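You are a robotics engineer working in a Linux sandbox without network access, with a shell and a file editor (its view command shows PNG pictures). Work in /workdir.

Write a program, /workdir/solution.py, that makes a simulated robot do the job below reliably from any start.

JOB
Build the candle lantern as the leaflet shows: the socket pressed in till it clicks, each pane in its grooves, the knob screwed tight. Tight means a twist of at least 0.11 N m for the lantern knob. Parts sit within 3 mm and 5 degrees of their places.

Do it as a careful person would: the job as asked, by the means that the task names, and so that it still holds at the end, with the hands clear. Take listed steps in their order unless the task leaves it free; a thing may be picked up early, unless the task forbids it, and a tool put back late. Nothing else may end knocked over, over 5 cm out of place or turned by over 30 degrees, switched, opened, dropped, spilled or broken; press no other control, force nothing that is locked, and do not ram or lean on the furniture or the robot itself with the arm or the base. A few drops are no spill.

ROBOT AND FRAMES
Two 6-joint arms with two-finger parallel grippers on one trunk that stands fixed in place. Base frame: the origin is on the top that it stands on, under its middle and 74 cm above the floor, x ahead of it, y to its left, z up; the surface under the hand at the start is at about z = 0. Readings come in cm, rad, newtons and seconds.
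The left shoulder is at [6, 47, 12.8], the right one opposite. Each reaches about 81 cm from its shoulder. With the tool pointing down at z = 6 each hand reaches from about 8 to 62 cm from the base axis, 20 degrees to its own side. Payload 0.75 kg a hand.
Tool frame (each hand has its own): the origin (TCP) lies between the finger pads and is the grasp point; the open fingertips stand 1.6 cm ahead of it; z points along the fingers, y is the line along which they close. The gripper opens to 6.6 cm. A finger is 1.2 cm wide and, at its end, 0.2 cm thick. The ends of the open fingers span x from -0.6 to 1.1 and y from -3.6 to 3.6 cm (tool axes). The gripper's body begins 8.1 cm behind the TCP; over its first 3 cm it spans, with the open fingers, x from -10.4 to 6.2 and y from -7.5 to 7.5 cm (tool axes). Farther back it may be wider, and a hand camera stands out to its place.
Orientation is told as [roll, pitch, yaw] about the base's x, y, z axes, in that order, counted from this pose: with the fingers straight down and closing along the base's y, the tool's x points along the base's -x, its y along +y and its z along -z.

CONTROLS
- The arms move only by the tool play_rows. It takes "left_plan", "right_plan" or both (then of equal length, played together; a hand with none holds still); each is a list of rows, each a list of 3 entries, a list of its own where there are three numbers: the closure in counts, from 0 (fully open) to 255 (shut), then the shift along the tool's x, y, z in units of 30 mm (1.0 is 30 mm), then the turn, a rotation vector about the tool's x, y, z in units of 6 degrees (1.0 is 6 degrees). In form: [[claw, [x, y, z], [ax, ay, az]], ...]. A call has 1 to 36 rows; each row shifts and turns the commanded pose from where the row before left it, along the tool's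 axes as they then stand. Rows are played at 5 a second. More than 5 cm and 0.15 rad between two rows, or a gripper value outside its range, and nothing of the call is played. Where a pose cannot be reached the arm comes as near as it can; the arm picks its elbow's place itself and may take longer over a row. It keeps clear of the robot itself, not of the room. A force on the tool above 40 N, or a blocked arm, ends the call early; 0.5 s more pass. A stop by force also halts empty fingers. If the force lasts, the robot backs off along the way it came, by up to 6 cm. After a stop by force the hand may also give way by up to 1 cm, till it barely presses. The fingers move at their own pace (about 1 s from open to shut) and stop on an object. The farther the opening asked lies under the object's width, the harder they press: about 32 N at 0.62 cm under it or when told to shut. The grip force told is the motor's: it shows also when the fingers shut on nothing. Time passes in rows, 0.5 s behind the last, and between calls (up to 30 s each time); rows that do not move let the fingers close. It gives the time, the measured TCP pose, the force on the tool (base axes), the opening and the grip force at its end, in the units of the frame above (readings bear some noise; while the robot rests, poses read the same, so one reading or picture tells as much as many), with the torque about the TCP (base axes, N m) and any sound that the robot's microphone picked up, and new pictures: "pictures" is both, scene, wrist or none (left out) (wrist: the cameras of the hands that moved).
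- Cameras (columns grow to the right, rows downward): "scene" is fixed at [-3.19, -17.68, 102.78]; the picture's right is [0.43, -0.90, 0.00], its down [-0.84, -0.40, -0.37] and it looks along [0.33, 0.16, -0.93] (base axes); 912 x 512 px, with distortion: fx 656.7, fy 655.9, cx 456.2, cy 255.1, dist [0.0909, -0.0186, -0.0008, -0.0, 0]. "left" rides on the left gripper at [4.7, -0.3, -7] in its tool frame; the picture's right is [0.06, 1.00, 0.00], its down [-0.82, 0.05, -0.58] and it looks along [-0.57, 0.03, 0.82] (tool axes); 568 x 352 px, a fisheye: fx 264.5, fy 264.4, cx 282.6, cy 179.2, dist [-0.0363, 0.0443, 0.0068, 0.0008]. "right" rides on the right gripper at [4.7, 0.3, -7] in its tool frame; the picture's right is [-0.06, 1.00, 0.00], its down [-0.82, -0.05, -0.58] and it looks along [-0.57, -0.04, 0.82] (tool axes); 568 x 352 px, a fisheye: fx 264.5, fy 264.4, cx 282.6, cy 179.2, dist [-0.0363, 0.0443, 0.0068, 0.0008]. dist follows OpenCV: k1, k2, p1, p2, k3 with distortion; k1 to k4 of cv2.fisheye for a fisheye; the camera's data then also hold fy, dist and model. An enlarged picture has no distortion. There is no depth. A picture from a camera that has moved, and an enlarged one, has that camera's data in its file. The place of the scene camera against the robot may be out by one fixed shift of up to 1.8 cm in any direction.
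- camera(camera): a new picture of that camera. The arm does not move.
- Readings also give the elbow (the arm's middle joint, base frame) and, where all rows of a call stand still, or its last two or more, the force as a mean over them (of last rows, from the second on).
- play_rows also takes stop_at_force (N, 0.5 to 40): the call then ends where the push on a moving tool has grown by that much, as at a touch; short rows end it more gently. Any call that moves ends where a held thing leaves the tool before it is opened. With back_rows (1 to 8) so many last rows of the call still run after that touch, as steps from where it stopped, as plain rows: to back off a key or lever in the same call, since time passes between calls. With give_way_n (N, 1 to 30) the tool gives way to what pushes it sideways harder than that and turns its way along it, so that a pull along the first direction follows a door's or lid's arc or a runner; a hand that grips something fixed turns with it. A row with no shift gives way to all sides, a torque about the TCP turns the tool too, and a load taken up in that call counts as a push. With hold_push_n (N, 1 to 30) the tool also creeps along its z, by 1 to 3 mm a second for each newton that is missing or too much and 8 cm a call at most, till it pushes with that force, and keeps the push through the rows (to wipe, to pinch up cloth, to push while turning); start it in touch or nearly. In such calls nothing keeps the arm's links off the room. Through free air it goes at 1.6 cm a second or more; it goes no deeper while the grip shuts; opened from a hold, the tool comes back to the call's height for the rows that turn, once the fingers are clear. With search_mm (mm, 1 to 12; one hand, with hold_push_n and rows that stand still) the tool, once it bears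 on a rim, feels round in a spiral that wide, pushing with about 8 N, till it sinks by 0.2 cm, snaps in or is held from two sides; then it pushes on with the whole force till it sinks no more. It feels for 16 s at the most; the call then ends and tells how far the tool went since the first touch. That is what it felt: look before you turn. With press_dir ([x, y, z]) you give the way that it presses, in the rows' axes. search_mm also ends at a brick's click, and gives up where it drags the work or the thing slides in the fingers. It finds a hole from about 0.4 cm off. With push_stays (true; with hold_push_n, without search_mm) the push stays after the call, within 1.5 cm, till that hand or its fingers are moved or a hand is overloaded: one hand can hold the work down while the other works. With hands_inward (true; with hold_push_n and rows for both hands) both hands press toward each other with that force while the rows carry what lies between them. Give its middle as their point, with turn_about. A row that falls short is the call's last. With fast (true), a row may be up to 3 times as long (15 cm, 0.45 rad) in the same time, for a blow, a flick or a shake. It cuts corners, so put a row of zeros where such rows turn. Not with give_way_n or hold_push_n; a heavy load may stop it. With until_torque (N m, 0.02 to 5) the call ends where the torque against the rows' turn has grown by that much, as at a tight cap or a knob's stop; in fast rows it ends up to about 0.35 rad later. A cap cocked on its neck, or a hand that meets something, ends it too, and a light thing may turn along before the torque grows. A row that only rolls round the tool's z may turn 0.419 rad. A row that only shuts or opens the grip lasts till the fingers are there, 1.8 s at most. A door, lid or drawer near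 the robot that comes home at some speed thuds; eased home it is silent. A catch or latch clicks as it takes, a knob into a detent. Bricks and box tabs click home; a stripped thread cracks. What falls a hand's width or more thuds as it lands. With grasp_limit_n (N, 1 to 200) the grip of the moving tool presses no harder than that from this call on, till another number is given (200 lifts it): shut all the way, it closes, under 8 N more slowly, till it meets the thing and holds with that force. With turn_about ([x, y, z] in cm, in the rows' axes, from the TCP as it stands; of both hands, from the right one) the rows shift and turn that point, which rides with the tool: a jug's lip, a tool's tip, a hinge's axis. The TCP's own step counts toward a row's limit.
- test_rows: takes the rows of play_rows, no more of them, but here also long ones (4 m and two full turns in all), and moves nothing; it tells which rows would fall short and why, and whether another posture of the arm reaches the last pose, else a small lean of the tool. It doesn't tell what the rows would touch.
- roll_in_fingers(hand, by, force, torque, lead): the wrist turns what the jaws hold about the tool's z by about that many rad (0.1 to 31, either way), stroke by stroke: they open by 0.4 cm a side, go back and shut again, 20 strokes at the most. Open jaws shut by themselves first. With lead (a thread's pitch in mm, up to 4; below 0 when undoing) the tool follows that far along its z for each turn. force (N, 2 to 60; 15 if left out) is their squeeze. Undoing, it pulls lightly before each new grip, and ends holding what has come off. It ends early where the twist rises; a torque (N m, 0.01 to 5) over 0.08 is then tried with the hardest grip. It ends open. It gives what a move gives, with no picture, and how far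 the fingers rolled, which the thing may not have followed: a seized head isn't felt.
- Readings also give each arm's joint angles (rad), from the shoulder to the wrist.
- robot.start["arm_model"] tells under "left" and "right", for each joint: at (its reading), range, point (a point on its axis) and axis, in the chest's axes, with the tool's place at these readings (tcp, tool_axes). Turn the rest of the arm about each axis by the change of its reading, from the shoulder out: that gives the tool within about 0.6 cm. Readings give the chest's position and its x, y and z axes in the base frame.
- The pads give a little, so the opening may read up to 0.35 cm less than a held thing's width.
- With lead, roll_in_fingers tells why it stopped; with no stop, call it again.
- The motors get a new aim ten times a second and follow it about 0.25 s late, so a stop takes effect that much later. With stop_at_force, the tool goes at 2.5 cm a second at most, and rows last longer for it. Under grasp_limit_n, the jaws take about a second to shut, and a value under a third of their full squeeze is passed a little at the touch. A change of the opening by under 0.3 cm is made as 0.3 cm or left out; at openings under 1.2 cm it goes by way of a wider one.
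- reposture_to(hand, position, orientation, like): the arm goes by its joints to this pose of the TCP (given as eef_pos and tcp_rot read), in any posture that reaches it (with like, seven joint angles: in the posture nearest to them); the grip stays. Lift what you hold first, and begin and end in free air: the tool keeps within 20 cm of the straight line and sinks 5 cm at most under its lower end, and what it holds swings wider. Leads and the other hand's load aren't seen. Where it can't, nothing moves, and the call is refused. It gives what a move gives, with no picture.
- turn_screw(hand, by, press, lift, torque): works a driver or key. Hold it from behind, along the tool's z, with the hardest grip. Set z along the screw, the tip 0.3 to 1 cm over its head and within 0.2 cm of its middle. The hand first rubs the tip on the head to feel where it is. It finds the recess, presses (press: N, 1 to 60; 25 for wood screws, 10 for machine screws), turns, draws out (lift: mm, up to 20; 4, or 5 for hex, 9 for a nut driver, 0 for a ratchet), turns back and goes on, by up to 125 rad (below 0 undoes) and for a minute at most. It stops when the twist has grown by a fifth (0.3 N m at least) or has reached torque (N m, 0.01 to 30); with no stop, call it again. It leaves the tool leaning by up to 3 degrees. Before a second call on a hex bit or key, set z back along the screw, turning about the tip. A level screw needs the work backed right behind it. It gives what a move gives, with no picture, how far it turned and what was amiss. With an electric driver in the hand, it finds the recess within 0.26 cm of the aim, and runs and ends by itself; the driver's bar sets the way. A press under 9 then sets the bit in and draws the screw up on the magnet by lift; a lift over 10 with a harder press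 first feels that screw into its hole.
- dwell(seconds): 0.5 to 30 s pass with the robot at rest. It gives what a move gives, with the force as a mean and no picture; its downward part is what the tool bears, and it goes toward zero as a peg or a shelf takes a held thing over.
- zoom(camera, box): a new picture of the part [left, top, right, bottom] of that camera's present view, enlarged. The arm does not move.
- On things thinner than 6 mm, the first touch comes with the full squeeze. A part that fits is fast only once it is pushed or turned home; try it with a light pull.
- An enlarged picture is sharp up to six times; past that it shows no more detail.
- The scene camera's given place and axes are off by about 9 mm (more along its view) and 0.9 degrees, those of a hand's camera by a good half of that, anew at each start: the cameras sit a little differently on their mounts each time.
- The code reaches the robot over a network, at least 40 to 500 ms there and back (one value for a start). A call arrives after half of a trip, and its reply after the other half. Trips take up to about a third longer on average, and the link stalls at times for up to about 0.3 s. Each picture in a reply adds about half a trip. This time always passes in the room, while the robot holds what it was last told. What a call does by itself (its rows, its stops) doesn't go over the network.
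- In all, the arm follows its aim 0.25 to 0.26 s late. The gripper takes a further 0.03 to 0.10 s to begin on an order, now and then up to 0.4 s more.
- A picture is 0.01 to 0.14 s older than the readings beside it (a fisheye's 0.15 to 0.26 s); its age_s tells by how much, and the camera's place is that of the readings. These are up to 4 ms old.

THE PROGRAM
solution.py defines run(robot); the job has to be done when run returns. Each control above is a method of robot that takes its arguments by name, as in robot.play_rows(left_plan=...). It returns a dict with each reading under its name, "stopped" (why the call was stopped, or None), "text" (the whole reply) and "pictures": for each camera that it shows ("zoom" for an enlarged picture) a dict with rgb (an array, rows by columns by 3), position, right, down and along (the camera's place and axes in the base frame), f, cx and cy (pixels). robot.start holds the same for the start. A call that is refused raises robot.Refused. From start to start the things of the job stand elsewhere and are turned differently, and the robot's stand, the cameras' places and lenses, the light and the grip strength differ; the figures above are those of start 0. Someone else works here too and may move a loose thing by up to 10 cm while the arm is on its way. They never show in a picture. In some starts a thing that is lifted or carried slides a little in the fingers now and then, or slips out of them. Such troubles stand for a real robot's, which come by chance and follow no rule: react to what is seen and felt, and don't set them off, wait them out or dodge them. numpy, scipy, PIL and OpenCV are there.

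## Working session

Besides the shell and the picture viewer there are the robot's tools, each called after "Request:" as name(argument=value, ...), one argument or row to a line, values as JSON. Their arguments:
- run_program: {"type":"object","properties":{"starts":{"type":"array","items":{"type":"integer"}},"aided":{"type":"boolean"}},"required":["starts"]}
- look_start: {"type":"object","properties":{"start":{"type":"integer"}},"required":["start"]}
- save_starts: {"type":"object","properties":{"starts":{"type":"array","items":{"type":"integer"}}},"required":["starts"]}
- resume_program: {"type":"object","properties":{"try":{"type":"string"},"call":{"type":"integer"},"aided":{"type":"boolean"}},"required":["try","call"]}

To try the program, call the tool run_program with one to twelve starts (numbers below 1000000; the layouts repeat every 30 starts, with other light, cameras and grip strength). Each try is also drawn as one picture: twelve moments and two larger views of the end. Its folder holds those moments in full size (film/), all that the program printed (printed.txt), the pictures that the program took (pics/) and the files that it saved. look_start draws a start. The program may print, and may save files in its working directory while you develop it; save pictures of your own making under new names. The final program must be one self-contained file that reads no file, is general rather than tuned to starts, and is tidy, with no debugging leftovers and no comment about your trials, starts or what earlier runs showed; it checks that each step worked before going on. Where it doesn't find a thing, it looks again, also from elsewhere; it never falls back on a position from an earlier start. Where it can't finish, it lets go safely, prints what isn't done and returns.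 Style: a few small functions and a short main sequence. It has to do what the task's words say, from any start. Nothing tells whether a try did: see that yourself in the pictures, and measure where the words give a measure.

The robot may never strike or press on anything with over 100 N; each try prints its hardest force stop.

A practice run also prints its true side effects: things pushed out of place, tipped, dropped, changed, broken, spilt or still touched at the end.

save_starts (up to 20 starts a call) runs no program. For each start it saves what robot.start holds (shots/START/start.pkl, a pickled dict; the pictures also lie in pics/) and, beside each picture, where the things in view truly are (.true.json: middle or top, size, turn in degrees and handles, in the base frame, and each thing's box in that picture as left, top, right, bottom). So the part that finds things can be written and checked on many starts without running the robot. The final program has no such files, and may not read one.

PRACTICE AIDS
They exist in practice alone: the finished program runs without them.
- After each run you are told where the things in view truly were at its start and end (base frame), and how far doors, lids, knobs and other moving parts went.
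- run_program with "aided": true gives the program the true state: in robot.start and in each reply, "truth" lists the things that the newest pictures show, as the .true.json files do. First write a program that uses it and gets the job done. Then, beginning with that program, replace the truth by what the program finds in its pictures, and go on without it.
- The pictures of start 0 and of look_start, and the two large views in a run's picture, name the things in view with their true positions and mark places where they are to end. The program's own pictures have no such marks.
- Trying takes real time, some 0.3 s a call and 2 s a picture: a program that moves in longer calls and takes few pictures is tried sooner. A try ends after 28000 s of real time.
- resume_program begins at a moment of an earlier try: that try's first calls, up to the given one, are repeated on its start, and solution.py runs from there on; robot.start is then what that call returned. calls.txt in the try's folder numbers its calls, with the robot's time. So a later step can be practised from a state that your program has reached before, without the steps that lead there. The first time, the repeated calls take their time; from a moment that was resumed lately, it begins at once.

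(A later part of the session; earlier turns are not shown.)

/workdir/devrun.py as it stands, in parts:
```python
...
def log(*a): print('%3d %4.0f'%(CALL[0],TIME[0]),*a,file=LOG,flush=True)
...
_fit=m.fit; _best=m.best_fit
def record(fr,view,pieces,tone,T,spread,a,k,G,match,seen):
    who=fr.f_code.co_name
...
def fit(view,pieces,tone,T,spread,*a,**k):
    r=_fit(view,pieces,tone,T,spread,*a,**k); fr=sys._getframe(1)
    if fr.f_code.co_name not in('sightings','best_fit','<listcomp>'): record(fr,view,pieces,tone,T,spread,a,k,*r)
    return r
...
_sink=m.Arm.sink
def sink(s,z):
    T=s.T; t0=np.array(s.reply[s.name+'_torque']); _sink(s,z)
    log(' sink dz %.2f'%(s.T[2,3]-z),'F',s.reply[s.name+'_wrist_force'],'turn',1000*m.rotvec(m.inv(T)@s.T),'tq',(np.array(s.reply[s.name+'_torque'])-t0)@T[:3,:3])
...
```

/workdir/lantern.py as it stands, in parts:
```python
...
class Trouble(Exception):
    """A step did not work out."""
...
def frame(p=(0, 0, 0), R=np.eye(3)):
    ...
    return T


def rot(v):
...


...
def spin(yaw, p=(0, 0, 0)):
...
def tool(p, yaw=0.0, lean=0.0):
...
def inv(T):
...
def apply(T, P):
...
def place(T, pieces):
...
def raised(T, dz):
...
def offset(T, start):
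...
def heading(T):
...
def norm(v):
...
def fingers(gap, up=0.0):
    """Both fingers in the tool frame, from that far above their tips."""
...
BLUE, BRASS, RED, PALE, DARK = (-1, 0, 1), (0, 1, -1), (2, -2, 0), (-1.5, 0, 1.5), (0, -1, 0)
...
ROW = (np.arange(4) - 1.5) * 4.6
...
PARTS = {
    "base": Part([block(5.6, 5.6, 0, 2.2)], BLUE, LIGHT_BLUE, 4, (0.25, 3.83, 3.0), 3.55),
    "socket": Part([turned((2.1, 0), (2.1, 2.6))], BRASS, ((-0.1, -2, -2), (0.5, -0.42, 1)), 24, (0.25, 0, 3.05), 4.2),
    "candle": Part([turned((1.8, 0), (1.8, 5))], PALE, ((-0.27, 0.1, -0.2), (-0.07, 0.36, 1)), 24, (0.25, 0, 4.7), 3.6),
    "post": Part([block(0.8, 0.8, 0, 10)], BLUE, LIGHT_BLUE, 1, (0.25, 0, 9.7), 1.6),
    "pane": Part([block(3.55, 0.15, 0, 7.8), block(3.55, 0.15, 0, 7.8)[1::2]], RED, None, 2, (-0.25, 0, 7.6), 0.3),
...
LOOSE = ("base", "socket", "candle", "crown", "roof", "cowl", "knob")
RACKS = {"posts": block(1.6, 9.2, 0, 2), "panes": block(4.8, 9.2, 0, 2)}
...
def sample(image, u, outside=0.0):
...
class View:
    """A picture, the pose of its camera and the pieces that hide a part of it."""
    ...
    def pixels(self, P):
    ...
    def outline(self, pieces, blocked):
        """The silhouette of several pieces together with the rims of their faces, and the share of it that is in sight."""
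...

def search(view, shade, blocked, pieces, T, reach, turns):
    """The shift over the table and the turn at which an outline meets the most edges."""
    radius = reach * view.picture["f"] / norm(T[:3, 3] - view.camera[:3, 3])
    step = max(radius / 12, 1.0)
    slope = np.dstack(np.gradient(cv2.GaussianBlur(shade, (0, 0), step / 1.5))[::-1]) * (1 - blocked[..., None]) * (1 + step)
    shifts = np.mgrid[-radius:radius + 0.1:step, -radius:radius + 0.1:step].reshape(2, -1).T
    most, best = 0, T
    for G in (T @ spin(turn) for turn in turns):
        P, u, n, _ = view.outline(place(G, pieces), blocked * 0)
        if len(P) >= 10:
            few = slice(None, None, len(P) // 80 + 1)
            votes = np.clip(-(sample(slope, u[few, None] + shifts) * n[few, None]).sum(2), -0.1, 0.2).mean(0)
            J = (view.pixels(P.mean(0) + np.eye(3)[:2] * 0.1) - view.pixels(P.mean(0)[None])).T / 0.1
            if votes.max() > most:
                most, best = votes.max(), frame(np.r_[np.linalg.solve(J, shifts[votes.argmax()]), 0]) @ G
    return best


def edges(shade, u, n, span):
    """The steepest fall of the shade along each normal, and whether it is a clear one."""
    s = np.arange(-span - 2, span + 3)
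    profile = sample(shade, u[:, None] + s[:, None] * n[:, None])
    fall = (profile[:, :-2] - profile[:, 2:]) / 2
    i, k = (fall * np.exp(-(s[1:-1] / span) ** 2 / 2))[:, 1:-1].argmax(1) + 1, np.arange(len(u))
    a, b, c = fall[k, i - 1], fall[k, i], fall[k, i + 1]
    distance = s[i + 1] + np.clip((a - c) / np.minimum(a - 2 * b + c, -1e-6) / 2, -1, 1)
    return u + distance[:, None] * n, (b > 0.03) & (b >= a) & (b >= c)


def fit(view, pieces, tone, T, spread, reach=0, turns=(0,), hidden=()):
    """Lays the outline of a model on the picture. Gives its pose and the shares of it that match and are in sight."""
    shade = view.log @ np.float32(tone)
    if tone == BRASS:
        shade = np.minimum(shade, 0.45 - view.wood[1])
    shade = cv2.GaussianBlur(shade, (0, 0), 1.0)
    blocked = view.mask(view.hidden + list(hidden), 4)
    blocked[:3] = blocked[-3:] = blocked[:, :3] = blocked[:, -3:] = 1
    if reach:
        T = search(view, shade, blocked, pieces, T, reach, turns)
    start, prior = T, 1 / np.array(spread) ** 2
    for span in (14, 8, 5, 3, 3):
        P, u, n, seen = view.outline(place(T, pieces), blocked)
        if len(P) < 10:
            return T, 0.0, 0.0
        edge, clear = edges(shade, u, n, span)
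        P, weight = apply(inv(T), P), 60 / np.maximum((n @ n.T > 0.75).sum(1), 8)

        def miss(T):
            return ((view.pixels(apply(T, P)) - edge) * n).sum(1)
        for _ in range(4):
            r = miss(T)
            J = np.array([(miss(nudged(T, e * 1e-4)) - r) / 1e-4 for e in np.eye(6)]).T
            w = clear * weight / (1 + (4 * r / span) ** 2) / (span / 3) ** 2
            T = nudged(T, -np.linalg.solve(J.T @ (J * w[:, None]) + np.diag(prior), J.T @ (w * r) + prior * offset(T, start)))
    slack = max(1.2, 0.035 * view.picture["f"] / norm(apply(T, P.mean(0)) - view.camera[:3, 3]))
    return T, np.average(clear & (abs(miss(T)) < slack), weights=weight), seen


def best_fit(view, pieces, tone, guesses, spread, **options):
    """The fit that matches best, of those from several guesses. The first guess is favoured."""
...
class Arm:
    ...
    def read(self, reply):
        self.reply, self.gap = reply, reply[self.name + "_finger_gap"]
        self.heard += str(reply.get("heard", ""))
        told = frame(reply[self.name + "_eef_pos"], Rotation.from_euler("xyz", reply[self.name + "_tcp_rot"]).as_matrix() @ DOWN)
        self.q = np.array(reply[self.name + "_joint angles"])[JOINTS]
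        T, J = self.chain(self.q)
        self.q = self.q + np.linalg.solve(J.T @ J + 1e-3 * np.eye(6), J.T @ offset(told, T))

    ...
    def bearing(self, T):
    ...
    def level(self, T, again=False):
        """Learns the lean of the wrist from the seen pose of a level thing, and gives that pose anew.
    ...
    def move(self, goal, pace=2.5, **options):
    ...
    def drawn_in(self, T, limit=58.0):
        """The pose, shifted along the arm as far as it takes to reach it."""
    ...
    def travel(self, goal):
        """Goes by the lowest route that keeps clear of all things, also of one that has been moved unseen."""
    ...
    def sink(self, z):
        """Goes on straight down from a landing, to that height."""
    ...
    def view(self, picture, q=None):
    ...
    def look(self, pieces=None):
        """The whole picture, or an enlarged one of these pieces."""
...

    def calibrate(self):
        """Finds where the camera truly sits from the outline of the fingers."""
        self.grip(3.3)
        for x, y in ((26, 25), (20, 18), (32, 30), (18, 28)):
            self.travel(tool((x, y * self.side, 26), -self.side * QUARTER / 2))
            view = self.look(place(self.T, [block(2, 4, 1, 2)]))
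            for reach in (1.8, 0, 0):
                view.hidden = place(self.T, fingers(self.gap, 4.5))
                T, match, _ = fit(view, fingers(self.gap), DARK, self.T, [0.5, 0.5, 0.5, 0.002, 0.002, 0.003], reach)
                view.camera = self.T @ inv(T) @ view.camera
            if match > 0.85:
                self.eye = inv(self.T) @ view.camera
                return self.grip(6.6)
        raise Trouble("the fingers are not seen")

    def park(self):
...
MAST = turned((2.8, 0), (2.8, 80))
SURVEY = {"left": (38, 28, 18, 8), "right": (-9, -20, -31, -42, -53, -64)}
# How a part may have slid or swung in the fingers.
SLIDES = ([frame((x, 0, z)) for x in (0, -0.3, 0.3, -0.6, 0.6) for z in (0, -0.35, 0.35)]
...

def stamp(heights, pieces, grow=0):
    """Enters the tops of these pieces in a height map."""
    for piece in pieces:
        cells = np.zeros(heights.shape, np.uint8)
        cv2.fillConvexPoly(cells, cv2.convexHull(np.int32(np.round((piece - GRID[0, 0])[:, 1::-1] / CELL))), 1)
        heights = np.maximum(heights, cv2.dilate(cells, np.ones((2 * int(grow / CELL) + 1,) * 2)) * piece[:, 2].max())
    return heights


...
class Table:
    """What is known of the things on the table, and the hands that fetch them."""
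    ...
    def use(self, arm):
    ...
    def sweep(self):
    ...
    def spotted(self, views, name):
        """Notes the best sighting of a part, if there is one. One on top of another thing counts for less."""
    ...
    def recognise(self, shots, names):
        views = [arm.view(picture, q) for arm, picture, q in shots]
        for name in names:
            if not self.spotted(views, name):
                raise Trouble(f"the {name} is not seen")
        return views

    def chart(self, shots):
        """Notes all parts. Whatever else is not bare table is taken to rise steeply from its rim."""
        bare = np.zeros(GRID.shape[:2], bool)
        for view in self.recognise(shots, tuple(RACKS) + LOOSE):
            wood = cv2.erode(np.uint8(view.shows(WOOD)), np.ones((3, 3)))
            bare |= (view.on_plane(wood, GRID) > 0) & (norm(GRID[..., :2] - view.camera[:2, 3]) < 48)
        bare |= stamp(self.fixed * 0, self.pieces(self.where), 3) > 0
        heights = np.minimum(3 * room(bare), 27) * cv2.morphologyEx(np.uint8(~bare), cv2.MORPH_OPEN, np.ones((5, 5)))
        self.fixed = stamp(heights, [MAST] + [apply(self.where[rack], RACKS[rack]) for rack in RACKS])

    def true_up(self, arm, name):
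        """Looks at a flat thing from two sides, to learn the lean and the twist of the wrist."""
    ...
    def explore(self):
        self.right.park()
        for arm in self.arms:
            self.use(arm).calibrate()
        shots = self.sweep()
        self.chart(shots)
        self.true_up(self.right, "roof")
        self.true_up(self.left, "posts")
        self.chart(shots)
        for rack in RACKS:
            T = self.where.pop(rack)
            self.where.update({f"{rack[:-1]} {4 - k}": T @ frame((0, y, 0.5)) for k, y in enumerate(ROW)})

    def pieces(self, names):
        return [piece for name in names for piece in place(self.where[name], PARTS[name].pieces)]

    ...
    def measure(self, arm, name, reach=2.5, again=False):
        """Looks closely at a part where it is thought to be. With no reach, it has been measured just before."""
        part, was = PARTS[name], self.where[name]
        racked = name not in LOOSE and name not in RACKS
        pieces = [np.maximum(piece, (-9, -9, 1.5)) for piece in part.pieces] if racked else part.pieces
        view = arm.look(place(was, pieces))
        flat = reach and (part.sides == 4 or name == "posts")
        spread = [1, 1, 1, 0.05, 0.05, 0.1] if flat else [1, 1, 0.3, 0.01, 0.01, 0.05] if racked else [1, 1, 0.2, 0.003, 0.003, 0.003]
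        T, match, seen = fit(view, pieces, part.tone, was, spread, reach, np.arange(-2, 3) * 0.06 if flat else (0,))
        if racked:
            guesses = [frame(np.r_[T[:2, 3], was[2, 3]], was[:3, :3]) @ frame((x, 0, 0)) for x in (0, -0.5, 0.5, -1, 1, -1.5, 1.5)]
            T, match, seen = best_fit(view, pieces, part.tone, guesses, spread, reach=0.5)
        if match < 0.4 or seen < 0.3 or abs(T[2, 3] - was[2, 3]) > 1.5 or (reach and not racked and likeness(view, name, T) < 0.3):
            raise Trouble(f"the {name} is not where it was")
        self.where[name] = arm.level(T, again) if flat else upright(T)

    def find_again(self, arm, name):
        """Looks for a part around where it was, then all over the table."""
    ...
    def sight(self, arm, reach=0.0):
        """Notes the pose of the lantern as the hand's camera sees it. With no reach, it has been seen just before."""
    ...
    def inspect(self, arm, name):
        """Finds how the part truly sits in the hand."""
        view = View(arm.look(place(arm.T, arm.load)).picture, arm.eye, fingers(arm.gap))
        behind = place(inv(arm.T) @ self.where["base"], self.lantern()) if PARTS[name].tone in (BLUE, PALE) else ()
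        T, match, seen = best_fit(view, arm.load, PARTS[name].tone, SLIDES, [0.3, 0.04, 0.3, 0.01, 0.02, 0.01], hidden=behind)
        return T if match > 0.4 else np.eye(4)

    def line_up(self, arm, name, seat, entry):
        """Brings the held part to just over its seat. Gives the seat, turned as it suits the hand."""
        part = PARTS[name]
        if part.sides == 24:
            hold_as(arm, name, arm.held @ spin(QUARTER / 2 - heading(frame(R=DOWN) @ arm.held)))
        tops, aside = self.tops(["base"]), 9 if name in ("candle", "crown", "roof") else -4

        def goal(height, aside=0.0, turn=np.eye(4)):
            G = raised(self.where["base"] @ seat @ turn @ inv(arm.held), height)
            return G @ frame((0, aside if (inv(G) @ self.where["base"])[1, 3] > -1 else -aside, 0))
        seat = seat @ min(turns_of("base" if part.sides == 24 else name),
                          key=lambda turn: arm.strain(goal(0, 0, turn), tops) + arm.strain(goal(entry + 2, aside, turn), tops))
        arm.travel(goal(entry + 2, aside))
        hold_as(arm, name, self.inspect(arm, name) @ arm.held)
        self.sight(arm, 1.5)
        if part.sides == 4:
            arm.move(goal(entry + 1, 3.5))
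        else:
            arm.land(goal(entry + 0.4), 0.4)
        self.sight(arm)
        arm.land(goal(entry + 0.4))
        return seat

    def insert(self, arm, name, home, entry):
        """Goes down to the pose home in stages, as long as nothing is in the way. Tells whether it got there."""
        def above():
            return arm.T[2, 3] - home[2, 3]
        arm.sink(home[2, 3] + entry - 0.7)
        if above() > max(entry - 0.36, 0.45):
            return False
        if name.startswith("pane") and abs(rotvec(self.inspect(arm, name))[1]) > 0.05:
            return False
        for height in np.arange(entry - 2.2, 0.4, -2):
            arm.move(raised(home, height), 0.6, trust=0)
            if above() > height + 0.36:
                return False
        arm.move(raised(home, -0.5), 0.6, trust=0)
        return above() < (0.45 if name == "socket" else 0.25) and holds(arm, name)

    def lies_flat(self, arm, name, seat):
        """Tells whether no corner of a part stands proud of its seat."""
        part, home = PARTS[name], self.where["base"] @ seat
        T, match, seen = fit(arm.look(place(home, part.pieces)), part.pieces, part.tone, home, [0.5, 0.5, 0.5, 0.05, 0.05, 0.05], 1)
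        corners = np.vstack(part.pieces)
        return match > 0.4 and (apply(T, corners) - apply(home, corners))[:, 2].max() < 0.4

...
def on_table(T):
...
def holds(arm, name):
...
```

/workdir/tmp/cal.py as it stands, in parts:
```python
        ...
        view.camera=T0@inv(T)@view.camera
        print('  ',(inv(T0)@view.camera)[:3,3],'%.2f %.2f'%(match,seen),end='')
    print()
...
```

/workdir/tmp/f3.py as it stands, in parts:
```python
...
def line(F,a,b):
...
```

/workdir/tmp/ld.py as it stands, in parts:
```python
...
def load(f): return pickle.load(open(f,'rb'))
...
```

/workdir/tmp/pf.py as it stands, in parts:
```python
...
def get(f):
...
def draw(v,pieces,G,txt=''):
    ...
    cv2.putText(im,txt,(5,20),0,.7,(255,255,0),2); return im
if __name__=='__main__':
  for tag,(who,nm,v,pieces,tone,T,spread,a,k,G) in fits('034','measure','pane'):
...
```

View /workdir/tmp/a.png

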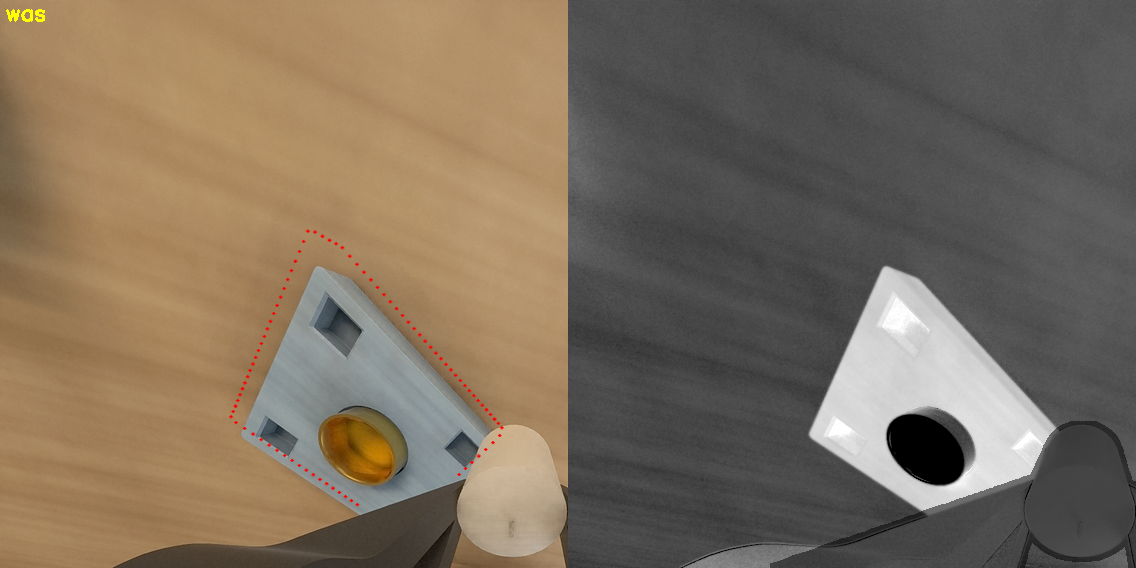

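```bash
cd /workdir && cat tmp/yaw.py | head -30; cat > tmp/yw.py <<'E'
import sys; sys.path.insert(0,'/workdir/tmp'); sys.path.insert(0,'/workdir')
from pf import *
np.set_printoptions(precision=2,suppress=True,linewidth=200)
for st in ('79','69','71'):
  for f in sorted(glob.glob('/workdir/runs/037_start%s/ov/*.pkl'%st))[:36]:
    x=load(f)
    if x[0] in('measure','sight','find_lantern') and (x[1] in('posts','base','roof') or x[0]!='measure'):
        G=x[-1]; print(st,f[-7:-4],x[0],x[1],'cam',x[5][:3,3],'p',G[:3,3],'yaw %.1f'%np.degrees(heading(G)))
E
python tmp/yw.py; grep -h lean runs/037_start69/log.txt runs/037_start71/log.txt | awk '{printf "%s %s %s %s %s %s; ", $1,$4,$5,$6,$7,$8}' | cut -c1-1500
```

```text
from ld import *
from lantern import *
import re
for d in sorted(glob.glob('/workdir/runs/%s*'%sys.argv[1])):
    F=[load(f) for f in sorted(glob.glob(d+'/ov/*.pkl'))]; o=[]; sc=[]
    for a,b in zip(F,F[1:]):
        if a[0]==b[0]=='sight' and a[11][0] and not b[11][0]:
            mv=(b[5]-a[5])[:2,3]; e=(b[13]-b[9])[:2,3]
            if norm(mv)>2: o.append(np.degrees((mv[0]*e[1]-mv[1]*e[0])/(mv@mv))); sc.append(100*mv@e/(mv@mv))
    print(d[-7:],'yaw',np.round(o[:14],0).astype(int),'scale%',np.round(sc[:14]).astype(int))
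    L=[l for l in open(d+'/log.txt') if ' inspect ' in l]
    for l in L[:14]:
        v=np.array(re.findall(r'-?\d+\.\d*',l[l.index(' d ['):]),float)
        if abs(v[:3]).max()>.25 or abs(v[3:6]).max()>2 or v[6]<.55: print('    ',re.sub(r'p \[.*?\]','',re.sub(' +',' ',l)).strip()[:110])
79 013 measure roof cam [ 16.06 -34.38  28.17] p [ 21.98 -37.75  -0.3 ] yaw 39.4
79 014 measure roof cam [ 20.96 -43.48  28.29] p [ 23.8  -37.55   0.17] yaw 39.6
79 015 measure posts cam [23.51 35.03 27.7 ] p [26.45 30.89 -0.97] yaw -2.3
79 016 measure posts cam [21.37 24.03 27.8 ] p [26.95 27.52  0.02] yaw -1.9
79 017 measure base cam [23.51  9.24 20.91] p [28.34  6.36 -0.11] yaw 28.8
79 018 measure base cam [22.74  8.74 10.94] p [28.04  6.5  -0.2 ] yaw 29.1
79 024 sight  cam [ 8.89 22.46 14.15] p [14.03 18.45 -0.07] yaw -29.9
79 025 sight  cam [12.93 22.71 12.63] p [13.96 18.47 -0.1 ] yaw -29.9
79 026 sight  cam [12.2  22.71 14.96] p [14.07 18.44 -0.06] yaw -29.9
79 032 sight  cam [ 7.39 26.08 17.34] p [14.3  17.39 -0.03] yaw -29.8
79 033 find_lantern  cam [11.03 10.15 37.71] p [13.56 18.31  0.08] yaw -30.3
79 034 find_lantern  cam [ 7.61 24.48 38.19] p [14.69 18.6   0.12] yaw -30.4
79 036 sight  cam [ 6.99 26.03 17.25] p [14.03 17.09 -0.1 ] yaw -29.8
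69 007 measure roof cam [ 20.19 -42.13  29.04] p [ 24.11 -47.34   0.03] yaw 50.0
69 008 measure roof cam [ 19.26 -51.09  29.49] p [ 25.12 -47.52   0.11] yaw 49.9
69 009 measure posts cam [13.39 21.66 27.63] p [19.39 13.15 -0.24] yaw -4.6
69 010 measure posts cam [14.66  8.66 28.39] p [21.42 17.4  -0.14] yaw -4.7
69 011 measure base cam [16.13 -0.42 21.32] p [17.62 -4.94 -0.14] yaw 43.0
69 012 measure base cam [16.89  1.23 11.4 ] p [17.55 -4.93 -0.16] yaw 43.1
69 018 sight  cam [-2.74 27.37 14.49] p [ 0.07 20.87 -0.18] yaw 31.5
69 019 sight  cam [ 1.28 25.72 13.15] p [ 0.13 21.14 -0.19] yaw 31.5
69 020 sight  cam [ 1.25 26.1  15.4 ] p [ 0.09 21.15 -0.17] yaw 31.9
69 024 sight  cam [ 9.88 24.03 17.18] p [ 0.12 21.65 -0.09] yaw 31.9
69 025 sight  cam [ 1.1  26.14 16.21] p [-0.01 21.19 -0.12] yaw 32.0
69 029 sight  cam [ 3.59 13.56 20.63] p [ 0.08 21.5  -0.06] yaw 33.3
69 030 sight  cam [ 1.41 17.56 19.47] p [ 0.07 21.53 -0.13] yaw 33.1
69 034 sight  cam [ 7.42 25.16 21.12] p [-0.48 21.4  -0.12] yaw 33.2
69 035 sight  cam [ 3.58 22.63 19.33] p [-0.26 21.32 -0.15] yaw 33.5
71 007 measure roof cam [  0.76 -33.17  27.46] p [  6.22 -30.74  -0.14] yaw 77.3
71 008 measure roof cam [ 10.42 -32.43  27.79] p [  6.27 -30.48  -0.04] yaw 77.3
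71 009 measure posts cam [17.26 36.05 27.85] p [21.54 32.64 -0.17] yaw 3.2
71 010 measure posts cam [17.06 27.99 27.56] p [20.68 32.04 -0.07] yaw 3.3
71 013 measure base cam [15.54  3.16 20.68] p [20.05 -0.02 -0.01] yaw 11.9
71 014 measure base cam [15.41  3.18 10.97] p [20.02  0.02 -0.04] yaw 11.8
71 018 sight  cam [-1.77 25.66 13.63] p [ 1.46 20.86  0.04] yaw 35.6
71 019 sight  cam [ 2.17 24.91 12.59] p [ 1.51 20.92  0.  ] yaw 35.6
71 020 sight  cam [ 2.13 24.89 15.1 ] p [ 1.54 20.89  0.02] yaw 35.7
71 024 sight  cam [11.   23.48 17.15] p [ 1.55 20.91 -0.02] yaw 35.8
71 025 sight  cam [ 2.24 24.74 15.59] p [ 1.6  20.89 -0.  ] yaw 35.6
71 029 sight  cam [ 6.32 14.31 20.38] p [ 1.7  21.14  0.03] yaw 36.0
71 030 sight  cam [ 4.07 17.5  19.15] p [ 1.74 21.01 -0.02] yaw 36.0
71 034 sight  cam [ 8.41 25.72 20.76] p [ 1.73 21.05 -0.03] yaw 35.8
71 035 sight  cam [ 5.14 23.45 18.81] p [ 1.74 20.96  0.02] yaw 35.5
37 right [-1.24 -0.43 0. ]; 40 right [-1.56 -0.86 -4.96] ; 44 left [-0.64 -1.68 0. ]; 47 left [-0.76 -1.74 0. ]; 50 left [-0.52 -1.78 0. ]; 96 left [-0.48 -2.03 0. ]; 98 left [-0.43 -1.95 0.43] ; 105 left [-0.4 -1.94 0.44] ; 122 left [-0.17 -1.82 0.44] ; 124 left [-0.33 -1.84 1.74] ; 142 left [-0.77 -1.52 1.74] ; 144 left [-0.65 -1.58 1.98] ; 163 left [-0.29 -1.33 1.98] ; 165 left [-0.37 -1.4 2.45] ; 188 left [-0.06 -2.32 2.45] ; 190 left [-0.18 -2.18 2.68] ; 207 left [-0.63 -2.09 2.68] ; 209 left [-0.35 -2.1 3.13] ; 226 left [ 0.16 -1.9 3.13]; 228 left [ 0.08 -1.91 3.27]; 251 left [-0.53 -2.04 3.27] ; 253 left [-0.69 -1.93 3.29] ; 260 left [-0.53 -2.06 3.29] ; 262 left [-0.62 -1.9 3.48] ; 272 left [-0.42 -2.12 3.48] ; 274 left [-0.34 -2.39 3.75] ; 286 left [-0.17 -2.33 3.75] ; 288 left [-0.31 -2.44 3.93] ; 302 left [-0.11 -2.31 3.93] ; 304 left [-0.34 -2.45 4.21] ; 316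 left [-0.17 -2.26 4.21] ; 318 left [-0.41 -2.37 4.43] ; 326 left [-0.25 -2.35 4.43] ; 328 left [-0.48 -2.29 4.69] ; 335 left [-0.27 -2.32 4.69] ; 337 left [-0.45 -2.35 4.86] ; 344 left [-0.37 -2.1 4.86] ; 346 left [-0.5 -2.21 4.92] ; 356 left [-0.4 -2.12 4.92] ; 358 left [-0.56 -2.22 5. ]; 37 right [-0.82 -0.72 0. ]; 40 right [-1.42 -0.39 1.37] ; 44 left [1.79 0.11 0. ]; 47 left [ 1.81 0.13 -2.74]; 64 left [ 1.7 0.34 -2.74]; 89 left [ 1.65 0.58 -2.74]; 91 left [ 1.61 0.54 -2.64]; 99 left [ 1.53 0.52 -2.64]; 114 left [ 1.31 0.72 -2.64]; 116 left [ 1.38 0.68 -2.33]; 133 left [ 1.68 0.1 -2.33]; 135 left [ 1.75 0.
```

```bash
cd /workdir && python - <<'E'
s=open('lantern.py').read()
def rep(a,b):
    global s
    assert s.count(a)==1,(s.count(a),a)
    s=s.replace(a,b)
a=s.index("def search("); b=s.index("def edges(")
s=s[:a]+'''def search(view, shade, blocked, pieces, T, reach, turns):
    """The shift over the table and the turn at which an outline meets the most edges."""
    step = np.clip(norm(np.diff(view.pixels(T[:3, 3] + np.eye(3)[:2] * reach / 17), axis=0))[0], 1, 20)
    slope = np.dstack(np.gradient(cv2.GaussianBlur(shade, (0, 0), step / 1.5))[::-1]) * (1 - blocked[..., None]) * (1 + step)
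    shifts = np.mgrid[-reach:reach:25j, -reach:reach:25j, 0:1].reshape(3, -1).T
    most, best = 0, T
    for G in (T @ spin(turn) for turn in turns):
        P, _, n, _ = view.outline(place(G, pieces), blocked * 0)
        if len(P) >= 10:
            few = slice(None, None, len(P) // 80 + 1)
            u = view.pixels((P[few, None] + shifts).reshape(-1, 3)).reshape(-1, len(shifts), 2)
            votes = np.clip(-(sample(slope, u) * n[few, None]).sum(2), -0.1, 0.2).mean(0)
            if votes.max() > most:
                most, best = votes.max(), frame(shifts[votes.argmax()]) @ G
    return best


'''+s[b:]
open('lantern.py','w').write(s)
E
cat > tmp/reg.py <<'E'
import sys; sys.path.insert(0,'/workdir/tmp'); sys.path.insert(0,'/workdir')
from pf import *
from multiprocessing import Pool
np.set_printoptions(precision=2,suppress=True,linewidth=200)
import tmp.lantern_v3 as old
def one(f):
    who,nm,v,pieces,tone,T,spread,a,k,G=get(f)
    if who in('calibrate','find_lantern','inspect'): return
    A=old.fit(v,pieces,tone,T,spread,*a,**k); B=fit(v,pieces,tone,T,spread,*a,**k)
    return f.split('start')[1].replace('/ov/',':')[:-4],who,nm[:4],offset(B[0],A[0])*[1,1,1,57,57,57],A[1],B[1]
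if __name__=='__main__':
    cv2.setNumThreads(1)
    R=[r for r in Pool(8).map(one,sorted(glob.glob('/workdir/runs/037*/ov/*.pkl')+glob.glob('/workdir/runs/034_start6[2358]/ov/*.pkl'))) if r]
    for key in sorted({r[1:3] for r in R}):
        X=[r for r in R if r[1:3]==key]; D=np.array([r[3] for r in X])
        print(key,len(X),'median|d|',np.median(abs(D),0),'match %.2f -> %.2f'%(np.mean([r[4] for r in X]),np.mean([r[5] for r in X])))
    for r in R:
        if abs(r[4]-r[5])>.15 or norm(r[3][:2])>.15: print(r[0],r[1],r[2],r[3],'%.2f %.2f'%r[4:])
E
nproc; time python tmp/reg.py
```

```text
2
('measure', 'base') 24 median|d| [0.   0.   0.   0.01 0.01 0.  ] match 0.93 -> 0.93
('measure', 'cand') 18 median|d| [0.01 0.01 0.   0.1  0.07 0.01] match 0.85 -> 0.89
('measure', 'cowl') 14 median|d| [0.   0.   0.   0.01 0.01 0.  ] match 0.86 -> 0.86
('measure', 'crow') 18 median|d| [0.   0.   0.   0.03 0.01 0.  ] match 0.89 -> 0.89
('measure', 'knob') 16 median|d| [0.   0.   0.   0.02 0.01 0.  ] match 0.69 -> 0.69
('measure', 'pane') 46 median|d| [0.06 0.01 0.   0.01 0.03 0.07] match 0.40 -> 0.43
('measure', 'post') 42 median|d| [0.   0.   0.   0.01 0.02 0.03] match 0.87 -> 0.88
('measure', 'roof') 28 median|d| [0.   0.   0.   0.01 0.01 0.  ] match 0.96 -> 0.97
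('measure', 'sock') 30 median|d| [0.   0.   0.   0.02 0.01 0.  ] match 0.83 -> 0.83
('sight', '') 187 median|d| [0.   0.   0.   0.01 0.02 0.01] match 0.85 -> 0.88
62:045 measure pane [ 0.06 -0.54  0.05 -4.09 -0.48  0.11] 0.61 0.82
62:057 measure pane [-0.04 -0.4   0.02 -2.96  0.31 -0.14] 0.70 0.76
62:077 sight  [ 0.37 -0.34 -0.14 -1.7  -0.68 -2.18] 0.60 0.58
62:078 sight  [ 0.02 -0.02 -0.02 -0.09 -0.06 -0.05] 0.82 0.97
63:044 measure pane [ 0.13 -0.57 -0.03 -4.18 -0.86  0.26] 0.67 0.80
63:056 measure pane [ 0.29 -0.54 -0.15 -3.78 -1.87  0.4 ] 0.78 0.76
63:072 sight  [-0.52  0.52 -0.23  2.65  2.69 -0.05] 0.65 0.59
65:042 measure pane [-0.04  0.22  0.04  1.57  0.16  0.01] 0.72 0.72
65:065 measure roof [-0.6  -0.03  0.04 -0.46 -0.23  0.05] 0.66 0.96
65:070 sight  [-0.56  0.34 -0.21  2.08  2.56 -0.5 ] 0.61 0.58
68:012 measure base [ 1.52  0.39  0.08 -0.   -0.    0.  ] 0.02 0.06
68:046 measure pane [ 0.1  -0.56 -0.04 -4.03 -0.73  0.19] 0.75 0.84
68:075 sight  [-0.34 -0.3  -0.12 -0.5   1.3  -2.03] 0.67 0.61
69:052 measure pane [ 1.52  0.1   0.83 -0.49  0.87 -0.13] 0.35 0.68
71:064 measure pane [ 2.02  0.02  0.    0.    0.   -0.  ] 0.00 0.00
71:065 measure pane [ 0.26 -0.01 -0.   -0.    0.    0.  ] 0.00 0.00
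71:066 measure pane [ 3.03 -2.42  0.    0.   -0.   -0.44] 0.02 0.00
71:068 measure pane [-0.73  0.86 -0.04 -0.42 -0.   -0.44] 0.02 0.05
71:069 measure pane [-0.45  0.01 -0.    0.   -0.01 -1.12] 0.02 0.01
71:070 measure pane [-0.13 -0.16  0.    0.   -0.   -0.06] 0.00 0.01
71:072 measure pane [-2.34  3.12 -0.08 -0.87 -0.01  0.25] 0.00 0.06
71:073 measure pane [-0.24  0.36 -0.   -0.    0.    0.04] 0.00 0.00
71:074 measure pane [ 3.02 -2.41  0.    0.   -0.   -0.63] 0.02 0.00
71:076 measure pane [-0.19 -0.47  0.    0.01 -0.01 -0.42] 0.00 0.01
71:078 measure pane [-0.8  -0.    0.    0.   -0.   -0.27] 0.01 0.01
71:079 measure pane [-0.68  0.   -0.   -0.   -0.   -0.35] 0.01 0.01
71:080 measure pane [ 1.36  0.    0.    0.   -0.   -0.33] 0.01 0.01
71:081 measure pane [ 0.2  -0.    0.    0.    0.    0.12] 0.01 0.02
71:082 measure pane [-2.92  2.48  0.    0.    0.    0.27] 0.00 0.01
71:083 measure pane [ 0.06 -0.41  0.    0.    0.    0.13] 0.00 0.02
79:032 sight  [0.73 1.29 0.02 0.15 0.12 0.03] 0.40 0.93
79:036 sight  [ 0.98  1.7  -0.01 -0.   -0.12  0.04] 0.37 0.94
79:040 sight  [0.88 1.55 0.01 0.07 0.03 0.02] 0.36 0.93
79:044 sight  [ 0.88  1.52 -0.01 -0.04 -0.05  0.02] 0.41 0.94
79:048 sight  [ 0.86  1.49 -0.   -0.02 -0.01  0.04] 0.37 0.92
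79:052 sight  [ 0.91  1.58 -0.01  0.07 -0.09  0.08] 0.36 0.94
79:056 sight  [ 0.89  1.55 -0.01  0.01 -0.05  0.07] 0.36 0.94
79:060 sight  [ 0.89  1.53 -0.01  0.01 -0.09  0.08] 0.37 0.93
79:064 sight  [ 0.9   1.57 -0.    0.   -0.03  0.05] 0.36 0.93
79:068 sight  [ 0.9   1.56 -0.01  0.   -0.09  0.05] 0.37 0.93
real	0m14.793s
user	0m26.899s
sys	0m1.721s
```

```bash
cd /workdir && cat > tmp/rf.py <<'E'
import sys; sys.path.insert(0,'/workdir/tmp'); sys.path.insert(0,'/workdir')
from pf import *
ims=[]
for t in sys.argv[2:]:
    r,i=t.split(':'); who,nm,v,pieces,tone,T,spread,a,k,G=get(glob.glob('/workdir/runs/%s_start%s/ov/%03d.pkl'%(sys.argv[1],r,int(i)))[0])
    F,m_,s_=fit(v,pieces,tone,T,spread,*a,**k); ims.append(cv2.resize(draw(v,pieces,F,'%s %.2f'%(t,m_)),(440,440),interpolation=cv2.INTER_AREA))
while len(ims)%3: ims.append(ims[0]*0)
cv2.imwrite('/workdir/tmp/a.png',np.vstack([np.hstack(ims[i:i+3]) for i in range(0,len(ims),3)])[...,::-1])
E
python tmp/rf.py 034 62:77 63:72 65:70 68:75 62:78 63:73; grep -E "fit#(6[7-9]|7[0-9]) " runs/034_start63/log.txt | cut -c1-150
```

```text
357  694 fit#67 measure roof p [ 24.19 -38.55   0.19] d [-0.04 -0.13  0.19] [-0.83  0.06  0.17] match 1.00 seen 1.00 f 510 (568, 568)
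361  699 fit#68 measure roof p [ 24.3  -38.37   0.15] d [ 0.1  -0.04 -0.04] [-0.01 -0.01 -0.09] match 1.00 seen 0.90 f 329 (568, 568)
372  728 fit#69 measure roof p [20.87  0.18  0.15] d [0.12 0.07 0.15] [-0.45  0.15 -3.98] match 0.99 seen 1.00 f 494 (568, 568)
375  732 fit#70 measure roof p [20.87  0.3   0.15] d [-0.04  0.01  0.  ] [-0.02 -0.01 -0.08] match 1.00 seen 0.90 f 332 (568, 568)
380  740 fit#71 inspect roof p [-0.02 -0.   -0.04] d [-0.02 -0.   -0.04] [ 0.19 -0.11  0.57] match 0.95 seen 0.83 f 287 (568, 568)
381  740 fit#72 sight  p [ 6.89 20.71 -0.09] d [-0.13  0.45 -0.19] [ 0.42 -0.   -0.32] match 0.83 seen 0.61 f 235 (568, 568)
383  743 fit#73 sight  p [ 6.97 20.35  0.02] d [ 0.08 -0.21  0.11] [0.   0.03 0.17] match 0.93 seen 0.40 f 293 (568, 568)
393  764 fit#74 measure cowl p [ 33.33 -28.3    0.32] d [ 0.06 -0.25  0.32] [-0.14 -0.07  0.01] match 0.90 seen 1.00 f 869 (568, 568)
396  768 fit#75 measure cowl p [ 33.42 -28.34   0.31] d [ 0.09 -0.03 -0.01] [ 0.18 -0.21  0.02] match 0.83 seen 0.89 f 763 (568, 568)
408  799 fit#76 measure cowl p [16.04  0.11  0.37] d [0.51 0.03 0.37] [ 0.28 -0.12  0.  ] match 0.87 seen 1.00 f 885 (568, 568)
412  805 fit#77 measure cowl p [16.07  0.15  0.37] d [0.03 0.04 0.01] [ 0.3  -0.15  0.  ] match 0.87 seen 0.89 f 750 (568, 568)
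417  814 fit#78 inspect cowl p [ 0.05 -0.01 -0.01] d [ 0.05 -0.01 -0.01] [-0.2  -0.67  0.3 ] match 0.77 seen 0.72 f 701 (568, 568)
418  814 fit#79 sight  p [ 6.98 19.84  0.02] d [-0.   -0.51  0.  ] [-0.53  0.29  0.11] match 1.00 seen 0.66 f 432 (568, 568)
```

View /workdir/tmp/a.png

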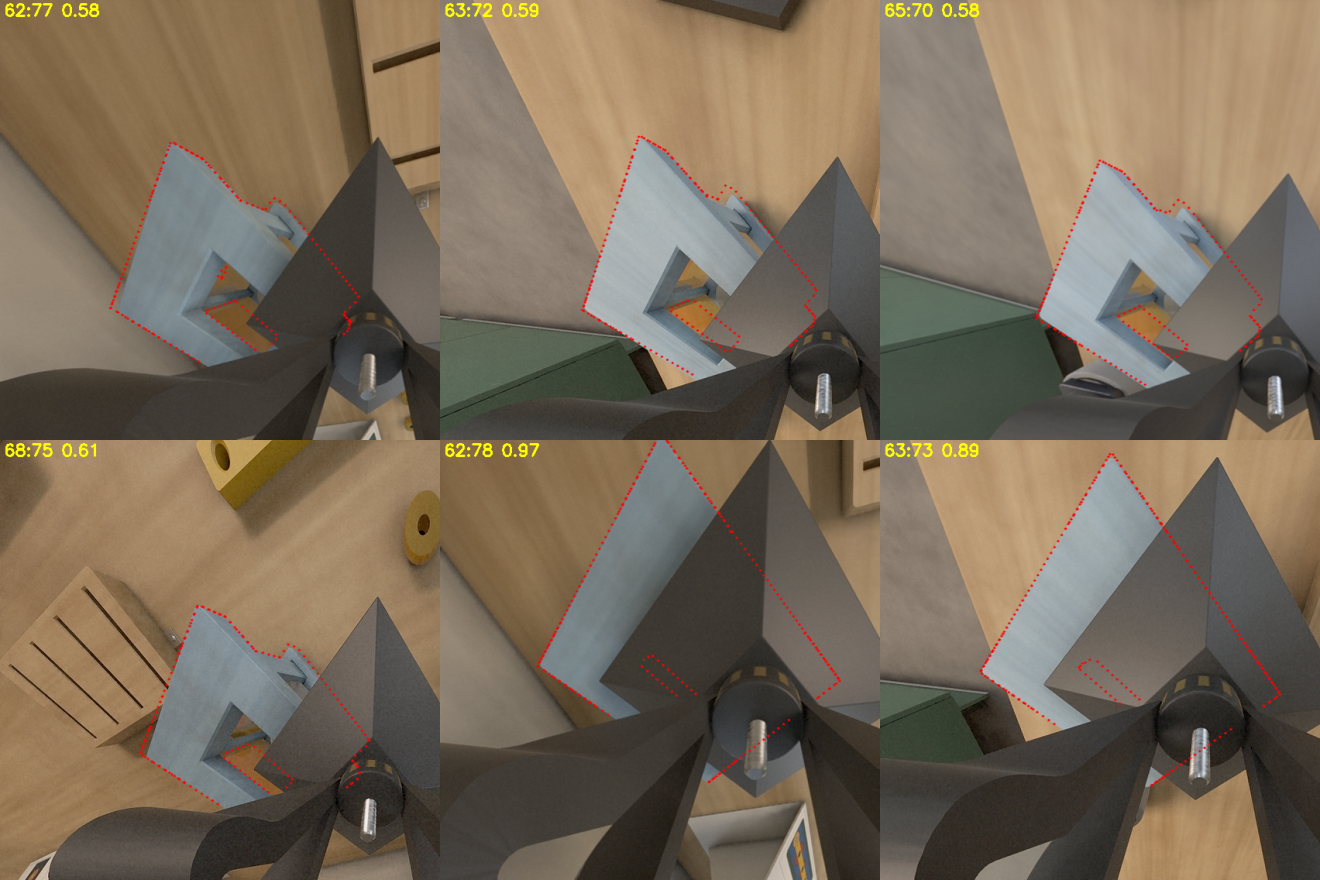

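```bash
cd /workdir && python - <<'E'
s=open('lantern.py').read()
def rep(a,b):
    global s
    assert s.count(a)==1,(s.count(a),a)
    s=s.replace(a,b)
rep("""        P, weight = apply(inv(T), P), 60 / np.maximum((n @ n.T > 0.75).sum(1), 8)
""","""        P, even = apply(inv(T), P), 60 / np.maximum((n @ n.T > 0.75).sum(1), 8)
        weight = even if len(pieces[-1]) == 4 else 1  # a thin plate is placed by its short ends
""")
rep("weights=weight), seen","weights=even), seen")
# racks
rep("""        self.fixed = stamp(heights, [MAST] + [apply(self.where[rack], RACKS[rack]) for rack in RACKS])
""","""        self.fixed = stamp(heights, [MAST])

    def measure_rack(self, rack):
        \"\"\"Looks closely at a rack, which from afar may have been taken for one shifted by a slot.\"\"\"
        part, was = PARTS[rack], self.where[rack]
        self.use(self.left).travel(self.left.drawn_in(tool(was[:3, 3] + (0, 0, 24), heading(was))))
        guesses = [was @ frame((x, y, 0)) for x in (0, -3, 3) for y in (0, -4.6, 4.6)]
        view = self.left.look([piece for T in guesses[:3] for piece in place(T, part.pieces)])
        fits = [fit(view, part.pieces, part.tone, T, [1, 1, 0.7, 0.04, 0.04, 0.1], 2.3, (-0.1, 0, 0.1)) for T in guesses]
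        T, match, seen = max(fits, key=lambda f: f[1] * f[2])
        if match < 0.3:
            raise Trouble(f"no sight of the {rack}")
        self.where[rack] = on_table(T)
""")
rep("""        self.true_up(self.right, "roof")
        self.true_up(self.left, "posts")
        self.chart(shots)
        for rack in RACKS:
            T = self.where.pop(rack)
""","""        self.true_up(self.right, "roof")
        self.measure_rack("posts")
        self.true_up(self.left, "posts")
        self.chart(shots)
        for rack in RACKS:
            self.measure_rack(rack)
            T = self.where.pop(rack)
            self.fixed = stamp(self.fixed, [apply(T, RACKS[rack])])
""")
rep('''raise Trouble(f"the {name} is not seen")''','''raise Trouble(f"no sight of the {name}")''')
open('lantern.py','w').write(s)
E
sed -n '/def true_up/,/def explore/p' lantern.py
```

```text
    def true_up(self, arm, name):
        """Looks at a flat thing from two sides, to learn the lean and the twist of the wrist."""
        for tries_left in (2, 1, 0):
            try:
                for side in (4, -4):
                    T = self.where[name]
                    above = tool(T[:3, 3] + (0, 0, 21), 0 if name in RACKS else arm.bearing(T))
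                    self.use(arm).travel(arm.drawn_in(above @ frame((0, side, 0))))
                    self.spotted([arm.look()], name)
                    self.measure(arm, name, again=side < 0)
                return
            except Trouble:
                if not tries_left:
                    raise
                self.find_again(arm, name)

    def explore(self):
```

```bash
cd /workdir && python - <<'E'
s=open('lantern.py').read()
def rep(a,b):
    global s
    assert s.count(a)==1,(s.count(a),a)
    s=s.replace(a,b)
def between(a,b,new):
    global s
    i=s.index(a); j=s.index(b,i); s=s[:i]+new+s[j:]
between("    def measure_rack(","    def pieces(self",'''    def measure_rack(self, rack, side=0):
        """Looks closely at a rack, which from afar may have been taken for one shifted by a slot."""
        arm, part, was = self.use(self.left), PARTS[rack], self.where[rack]
        arm.travel(arm.drawn_in(tool(was[:3, 3] + (0, 0, 23), heading(was)) @ frame((0, side, 0))))
        guesses = [was @ frame((x, y, 0)) for x in (0, -3, 3) for y in (0, -4.6, 4.6)]
        view = arm.look([piece for T in guesses for piece in place(T, part.pieces)])
        T, match, seen = max((fit(view, part.pieces, part.tone, T, [1, 1, 1, 0.05, 0.05, 0.1], 2.3, (-0.1, 0, 0.1)) for T in guesses),
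                             key=lambda f: f[1] * f[2])
        if match < 0.3:
            raise Trouble(f"no sight of the {rack}")
        self.where[rack] = arm.level(T, again=side < 0) if side else on_table(T)

    def measure_roof(self, side):
        """Measures the roof with the right hand, from above and that far to the side."""
        arm = self.use(self.right)
        for tries_left in (2, 1, 0):
            T = self.where["roof"]
            arm.travel(arm.drawn_in(tool(T[:3, 3] + (0, 0, 21), arm.bearing(T)) @ frame((0, side, 0))))
            self.spotted([arm.look()], "roof")
            try:
                return self.measure(arm, "roof", again=side < 0)
            except Trouble:
                if not tries_left:
                    raise
                self.find_again(arm, "roof")

    def explore(self):
        """Charts the table. Each hand looks at a level thing from two sides, to learn the lean and the twist of its wrist."""
        self.right.park()
        for arm in self.arms:
            self.use(arm).calibrate()
        shots = self.sweep()
        self.chart(shots)
        for side in (4, -4):
            self.measure_roof(side)
        for side in (4, -4):
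            self.measure_rack("posts", side)
        self.chart(shots)
        for rack in RACKS:
            self.measure_rack(rack)
            T = self.where.pop(rack)
            self.fixed = stamp(self.fixed, [apply(T, RACKS[rack])])
            self.where.update({f"{rack[:-1]} {4 - k}": T @ frame((0, y, 0.5)) for k, y in enumerate(ROW)})

''')
rep("racked = name not in LOOSE and name not in RACKS","racked = name not in LOOSE")
rep('''flat = reach and (part.sides == 4 or name == "posts")''',"flat = reach and part.sides == 4")
# inspect
between("# How a part may have slid","def stamp(",'''# How a part may have slid and swung in the fingers.
SLIDES = [frame((x, 0, z + 1), rot([0, a, 0])) @ frame((0, 0, -1)) for x in (0, -0.3, 0.3, -0.6, 0.6) for z in (0, -0.35, 0.35)
          for a in (0, -0.05, 0.05, -0.1, 0.1, -0.17, 0.17)]


''')
rep('''view = View(arm.look(place(arm.T, arm.load)).picture, arm.eye, fingers(arm.gap))''',
    '''view = View(arm.look(place(arm.T, arm.load)).picture, arm.eye, fingers(arm.gap))''')
rep("[0.3, 0.04, 0.3, 0.01, 0.02, 0.01], hidden=behind)","[0.3, 0.04, 0.3, 0.01, 0.03, 0.01], hidden=behind)")
between("    def insert(self","    def lies_flat(",'''    def insert(self, arm, name, home, entry):
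        """Goes down to the pose home in stages, as long as nothing is in the way. Tells whether it got there."""
        free = arm.push

        def blocked(height):
            above = arm.T[2, 3] - home[2, 3]
            return above > max(height + 0.36, 0.45) or (height > 0.45 and arm.push > free + 4)
        arm.sink(home[2, 3] + entry - 0.7)
        if blocked(entry - 0.7):
            return False
        for height in np.arange(entry - 1.6, 0.4, -1.6):
            arm.move(raised(home, height), 0.6, trust=0)
            if blocked(height):
                return False
        arm.move(raised(home, -0.15 if name.startswith("pane") else -0.5), 0.6, trust=0)
        return arm.T[2, 3] - home[2, 3] < (0.45 if name == "socket" else 0.3) and holds(arm, name)

''')
rep('''        self.reply, self.gap = reply, reply[self.name + "_finger_gap"]
''','''        self.reply, self.gap, self.push = reply, reply[self.name + "_finger_gap"], reply[self.name + "_wrist_force"][2]
''')
rep("self.sight(arm, 1.5)","self.sight(arm, 2)")
open('lantern.py','w').write(s)
d=open('devrun.py').read()
d=d.replace("not in('sightings','best_fit','<listcomp>')","not in('sightings','best_fit','<listcomp>','<genexpr>')")
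d=d.replace("T=s.T; t0=np.array(s.reply[s.name+'_torque']); _sink(s,z)","T=s.T; t0=np.array(s.reply[s.name+'_torque']); log(' free',s.push); _sink(s,z)")
d+='''
_mr=m.Table.measure_rack
def mr(s,rack,side=0):
    was=s.where[rack]; res=[]
    def f(*a,**k):
        r=_fit(*a,**k); res.append((r,a,k)); return r
    m.fit=f
    try: _mr(s,rack,side)
    finally:
        m.fit=fit
        if res:
            log('RACK',rack,'was',was[:2,3],'now',s.where[rack][:2,3],'%.1f'%np.degrees(m.heading(s.where[rack])),' '.join('%.2f'%(r[0][1]*r[0][2]) for r in res))
            r,a,k=max(res,key=lambda r:r[0][1]*r[0][2]); record(sys._getframe(0),a[0],a[1],a[2],a[3],a[4],a[5:],k,*r)
m.Table.measure_rack=mr
'''
open('devrun.py','w').write(d)
E
cat > tmp/pc2.py <<'E'
import sys,time; sys.path.insert(0,'/workdir/tmp'); sys.path.insert(0,'/workdir')
from pf import *
np.set_printoptions(precision=2,suppress=True,linewidth=200)
ims=[]
for run in sys.argv[1:]:
  for tag,(who,nm,v,pieces,tone,T,spread,a,k,G) in fits(run,'inspect','pane'):
    if len(pieces)==1: pieces=[pieces[0],pieces[0][pieces[0][:,2]<pieces[0][:,2].mean()]]
    t=time.time(); G,m_,s_=best_fit(v,pieces,RED,SLIDES,[0.3,0.04,0.3,0.01,0.03,0.01]); 
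    P=apply(G,pieces[0]); bot=P[P[:,2]>P[:,2].mean()]; c=bot[bot[:,0]>bot[:,0].mean()].mean(0)
    x,y=v.pixels(c[None])[0]; h=25; s=2; M=np.float32([[s,0,-s*(x-h)],[0,s,-s*(y-h)]])
    sh=cv2.GaussianBlur(v.log@np.float32(RED),(0,0),1); sh=cv2.warpAffine(sh,M,(100,100),flags=cv2.INTER_CUBIC)
    sh=np.uint8(np.clip(90+(sh-np.median(sh))*250,0,200))[...,None].repeat(3,2)
    cv2.line(sh,(0,50),(25,50),(255,0,0)); cv2.line(sh,(75,50),(99,50),(255,0,0))
    cv2.putText(sh,'%s %.2f'%(tag,m_),(2,12),0,.4,(255,255,0),1); d=offset(G,np.eye(4)); cv2.putText(sh,'%.1f %.1f %.0f'%(d[0],d[2],57*d[4]),(2,95),0,.4,(0,255,255),1); ims.append(sh)
print(len(ims),time.time()-t)
while len(ims)%12: ims.append(ims[0]*0)
cv2.imwrite('/workdir/tmp/a.png',np.vstack([np.hstack(ims[i:i+12]) for i in range(0,len(ims),12)])[...,::-1])
E
time python tmp/pc2.py 037 034_start6[123568]
```

```text
46 1.9101006984710693
real	1m12.111s
user	1m10.926s
sys	0m0.200s
```

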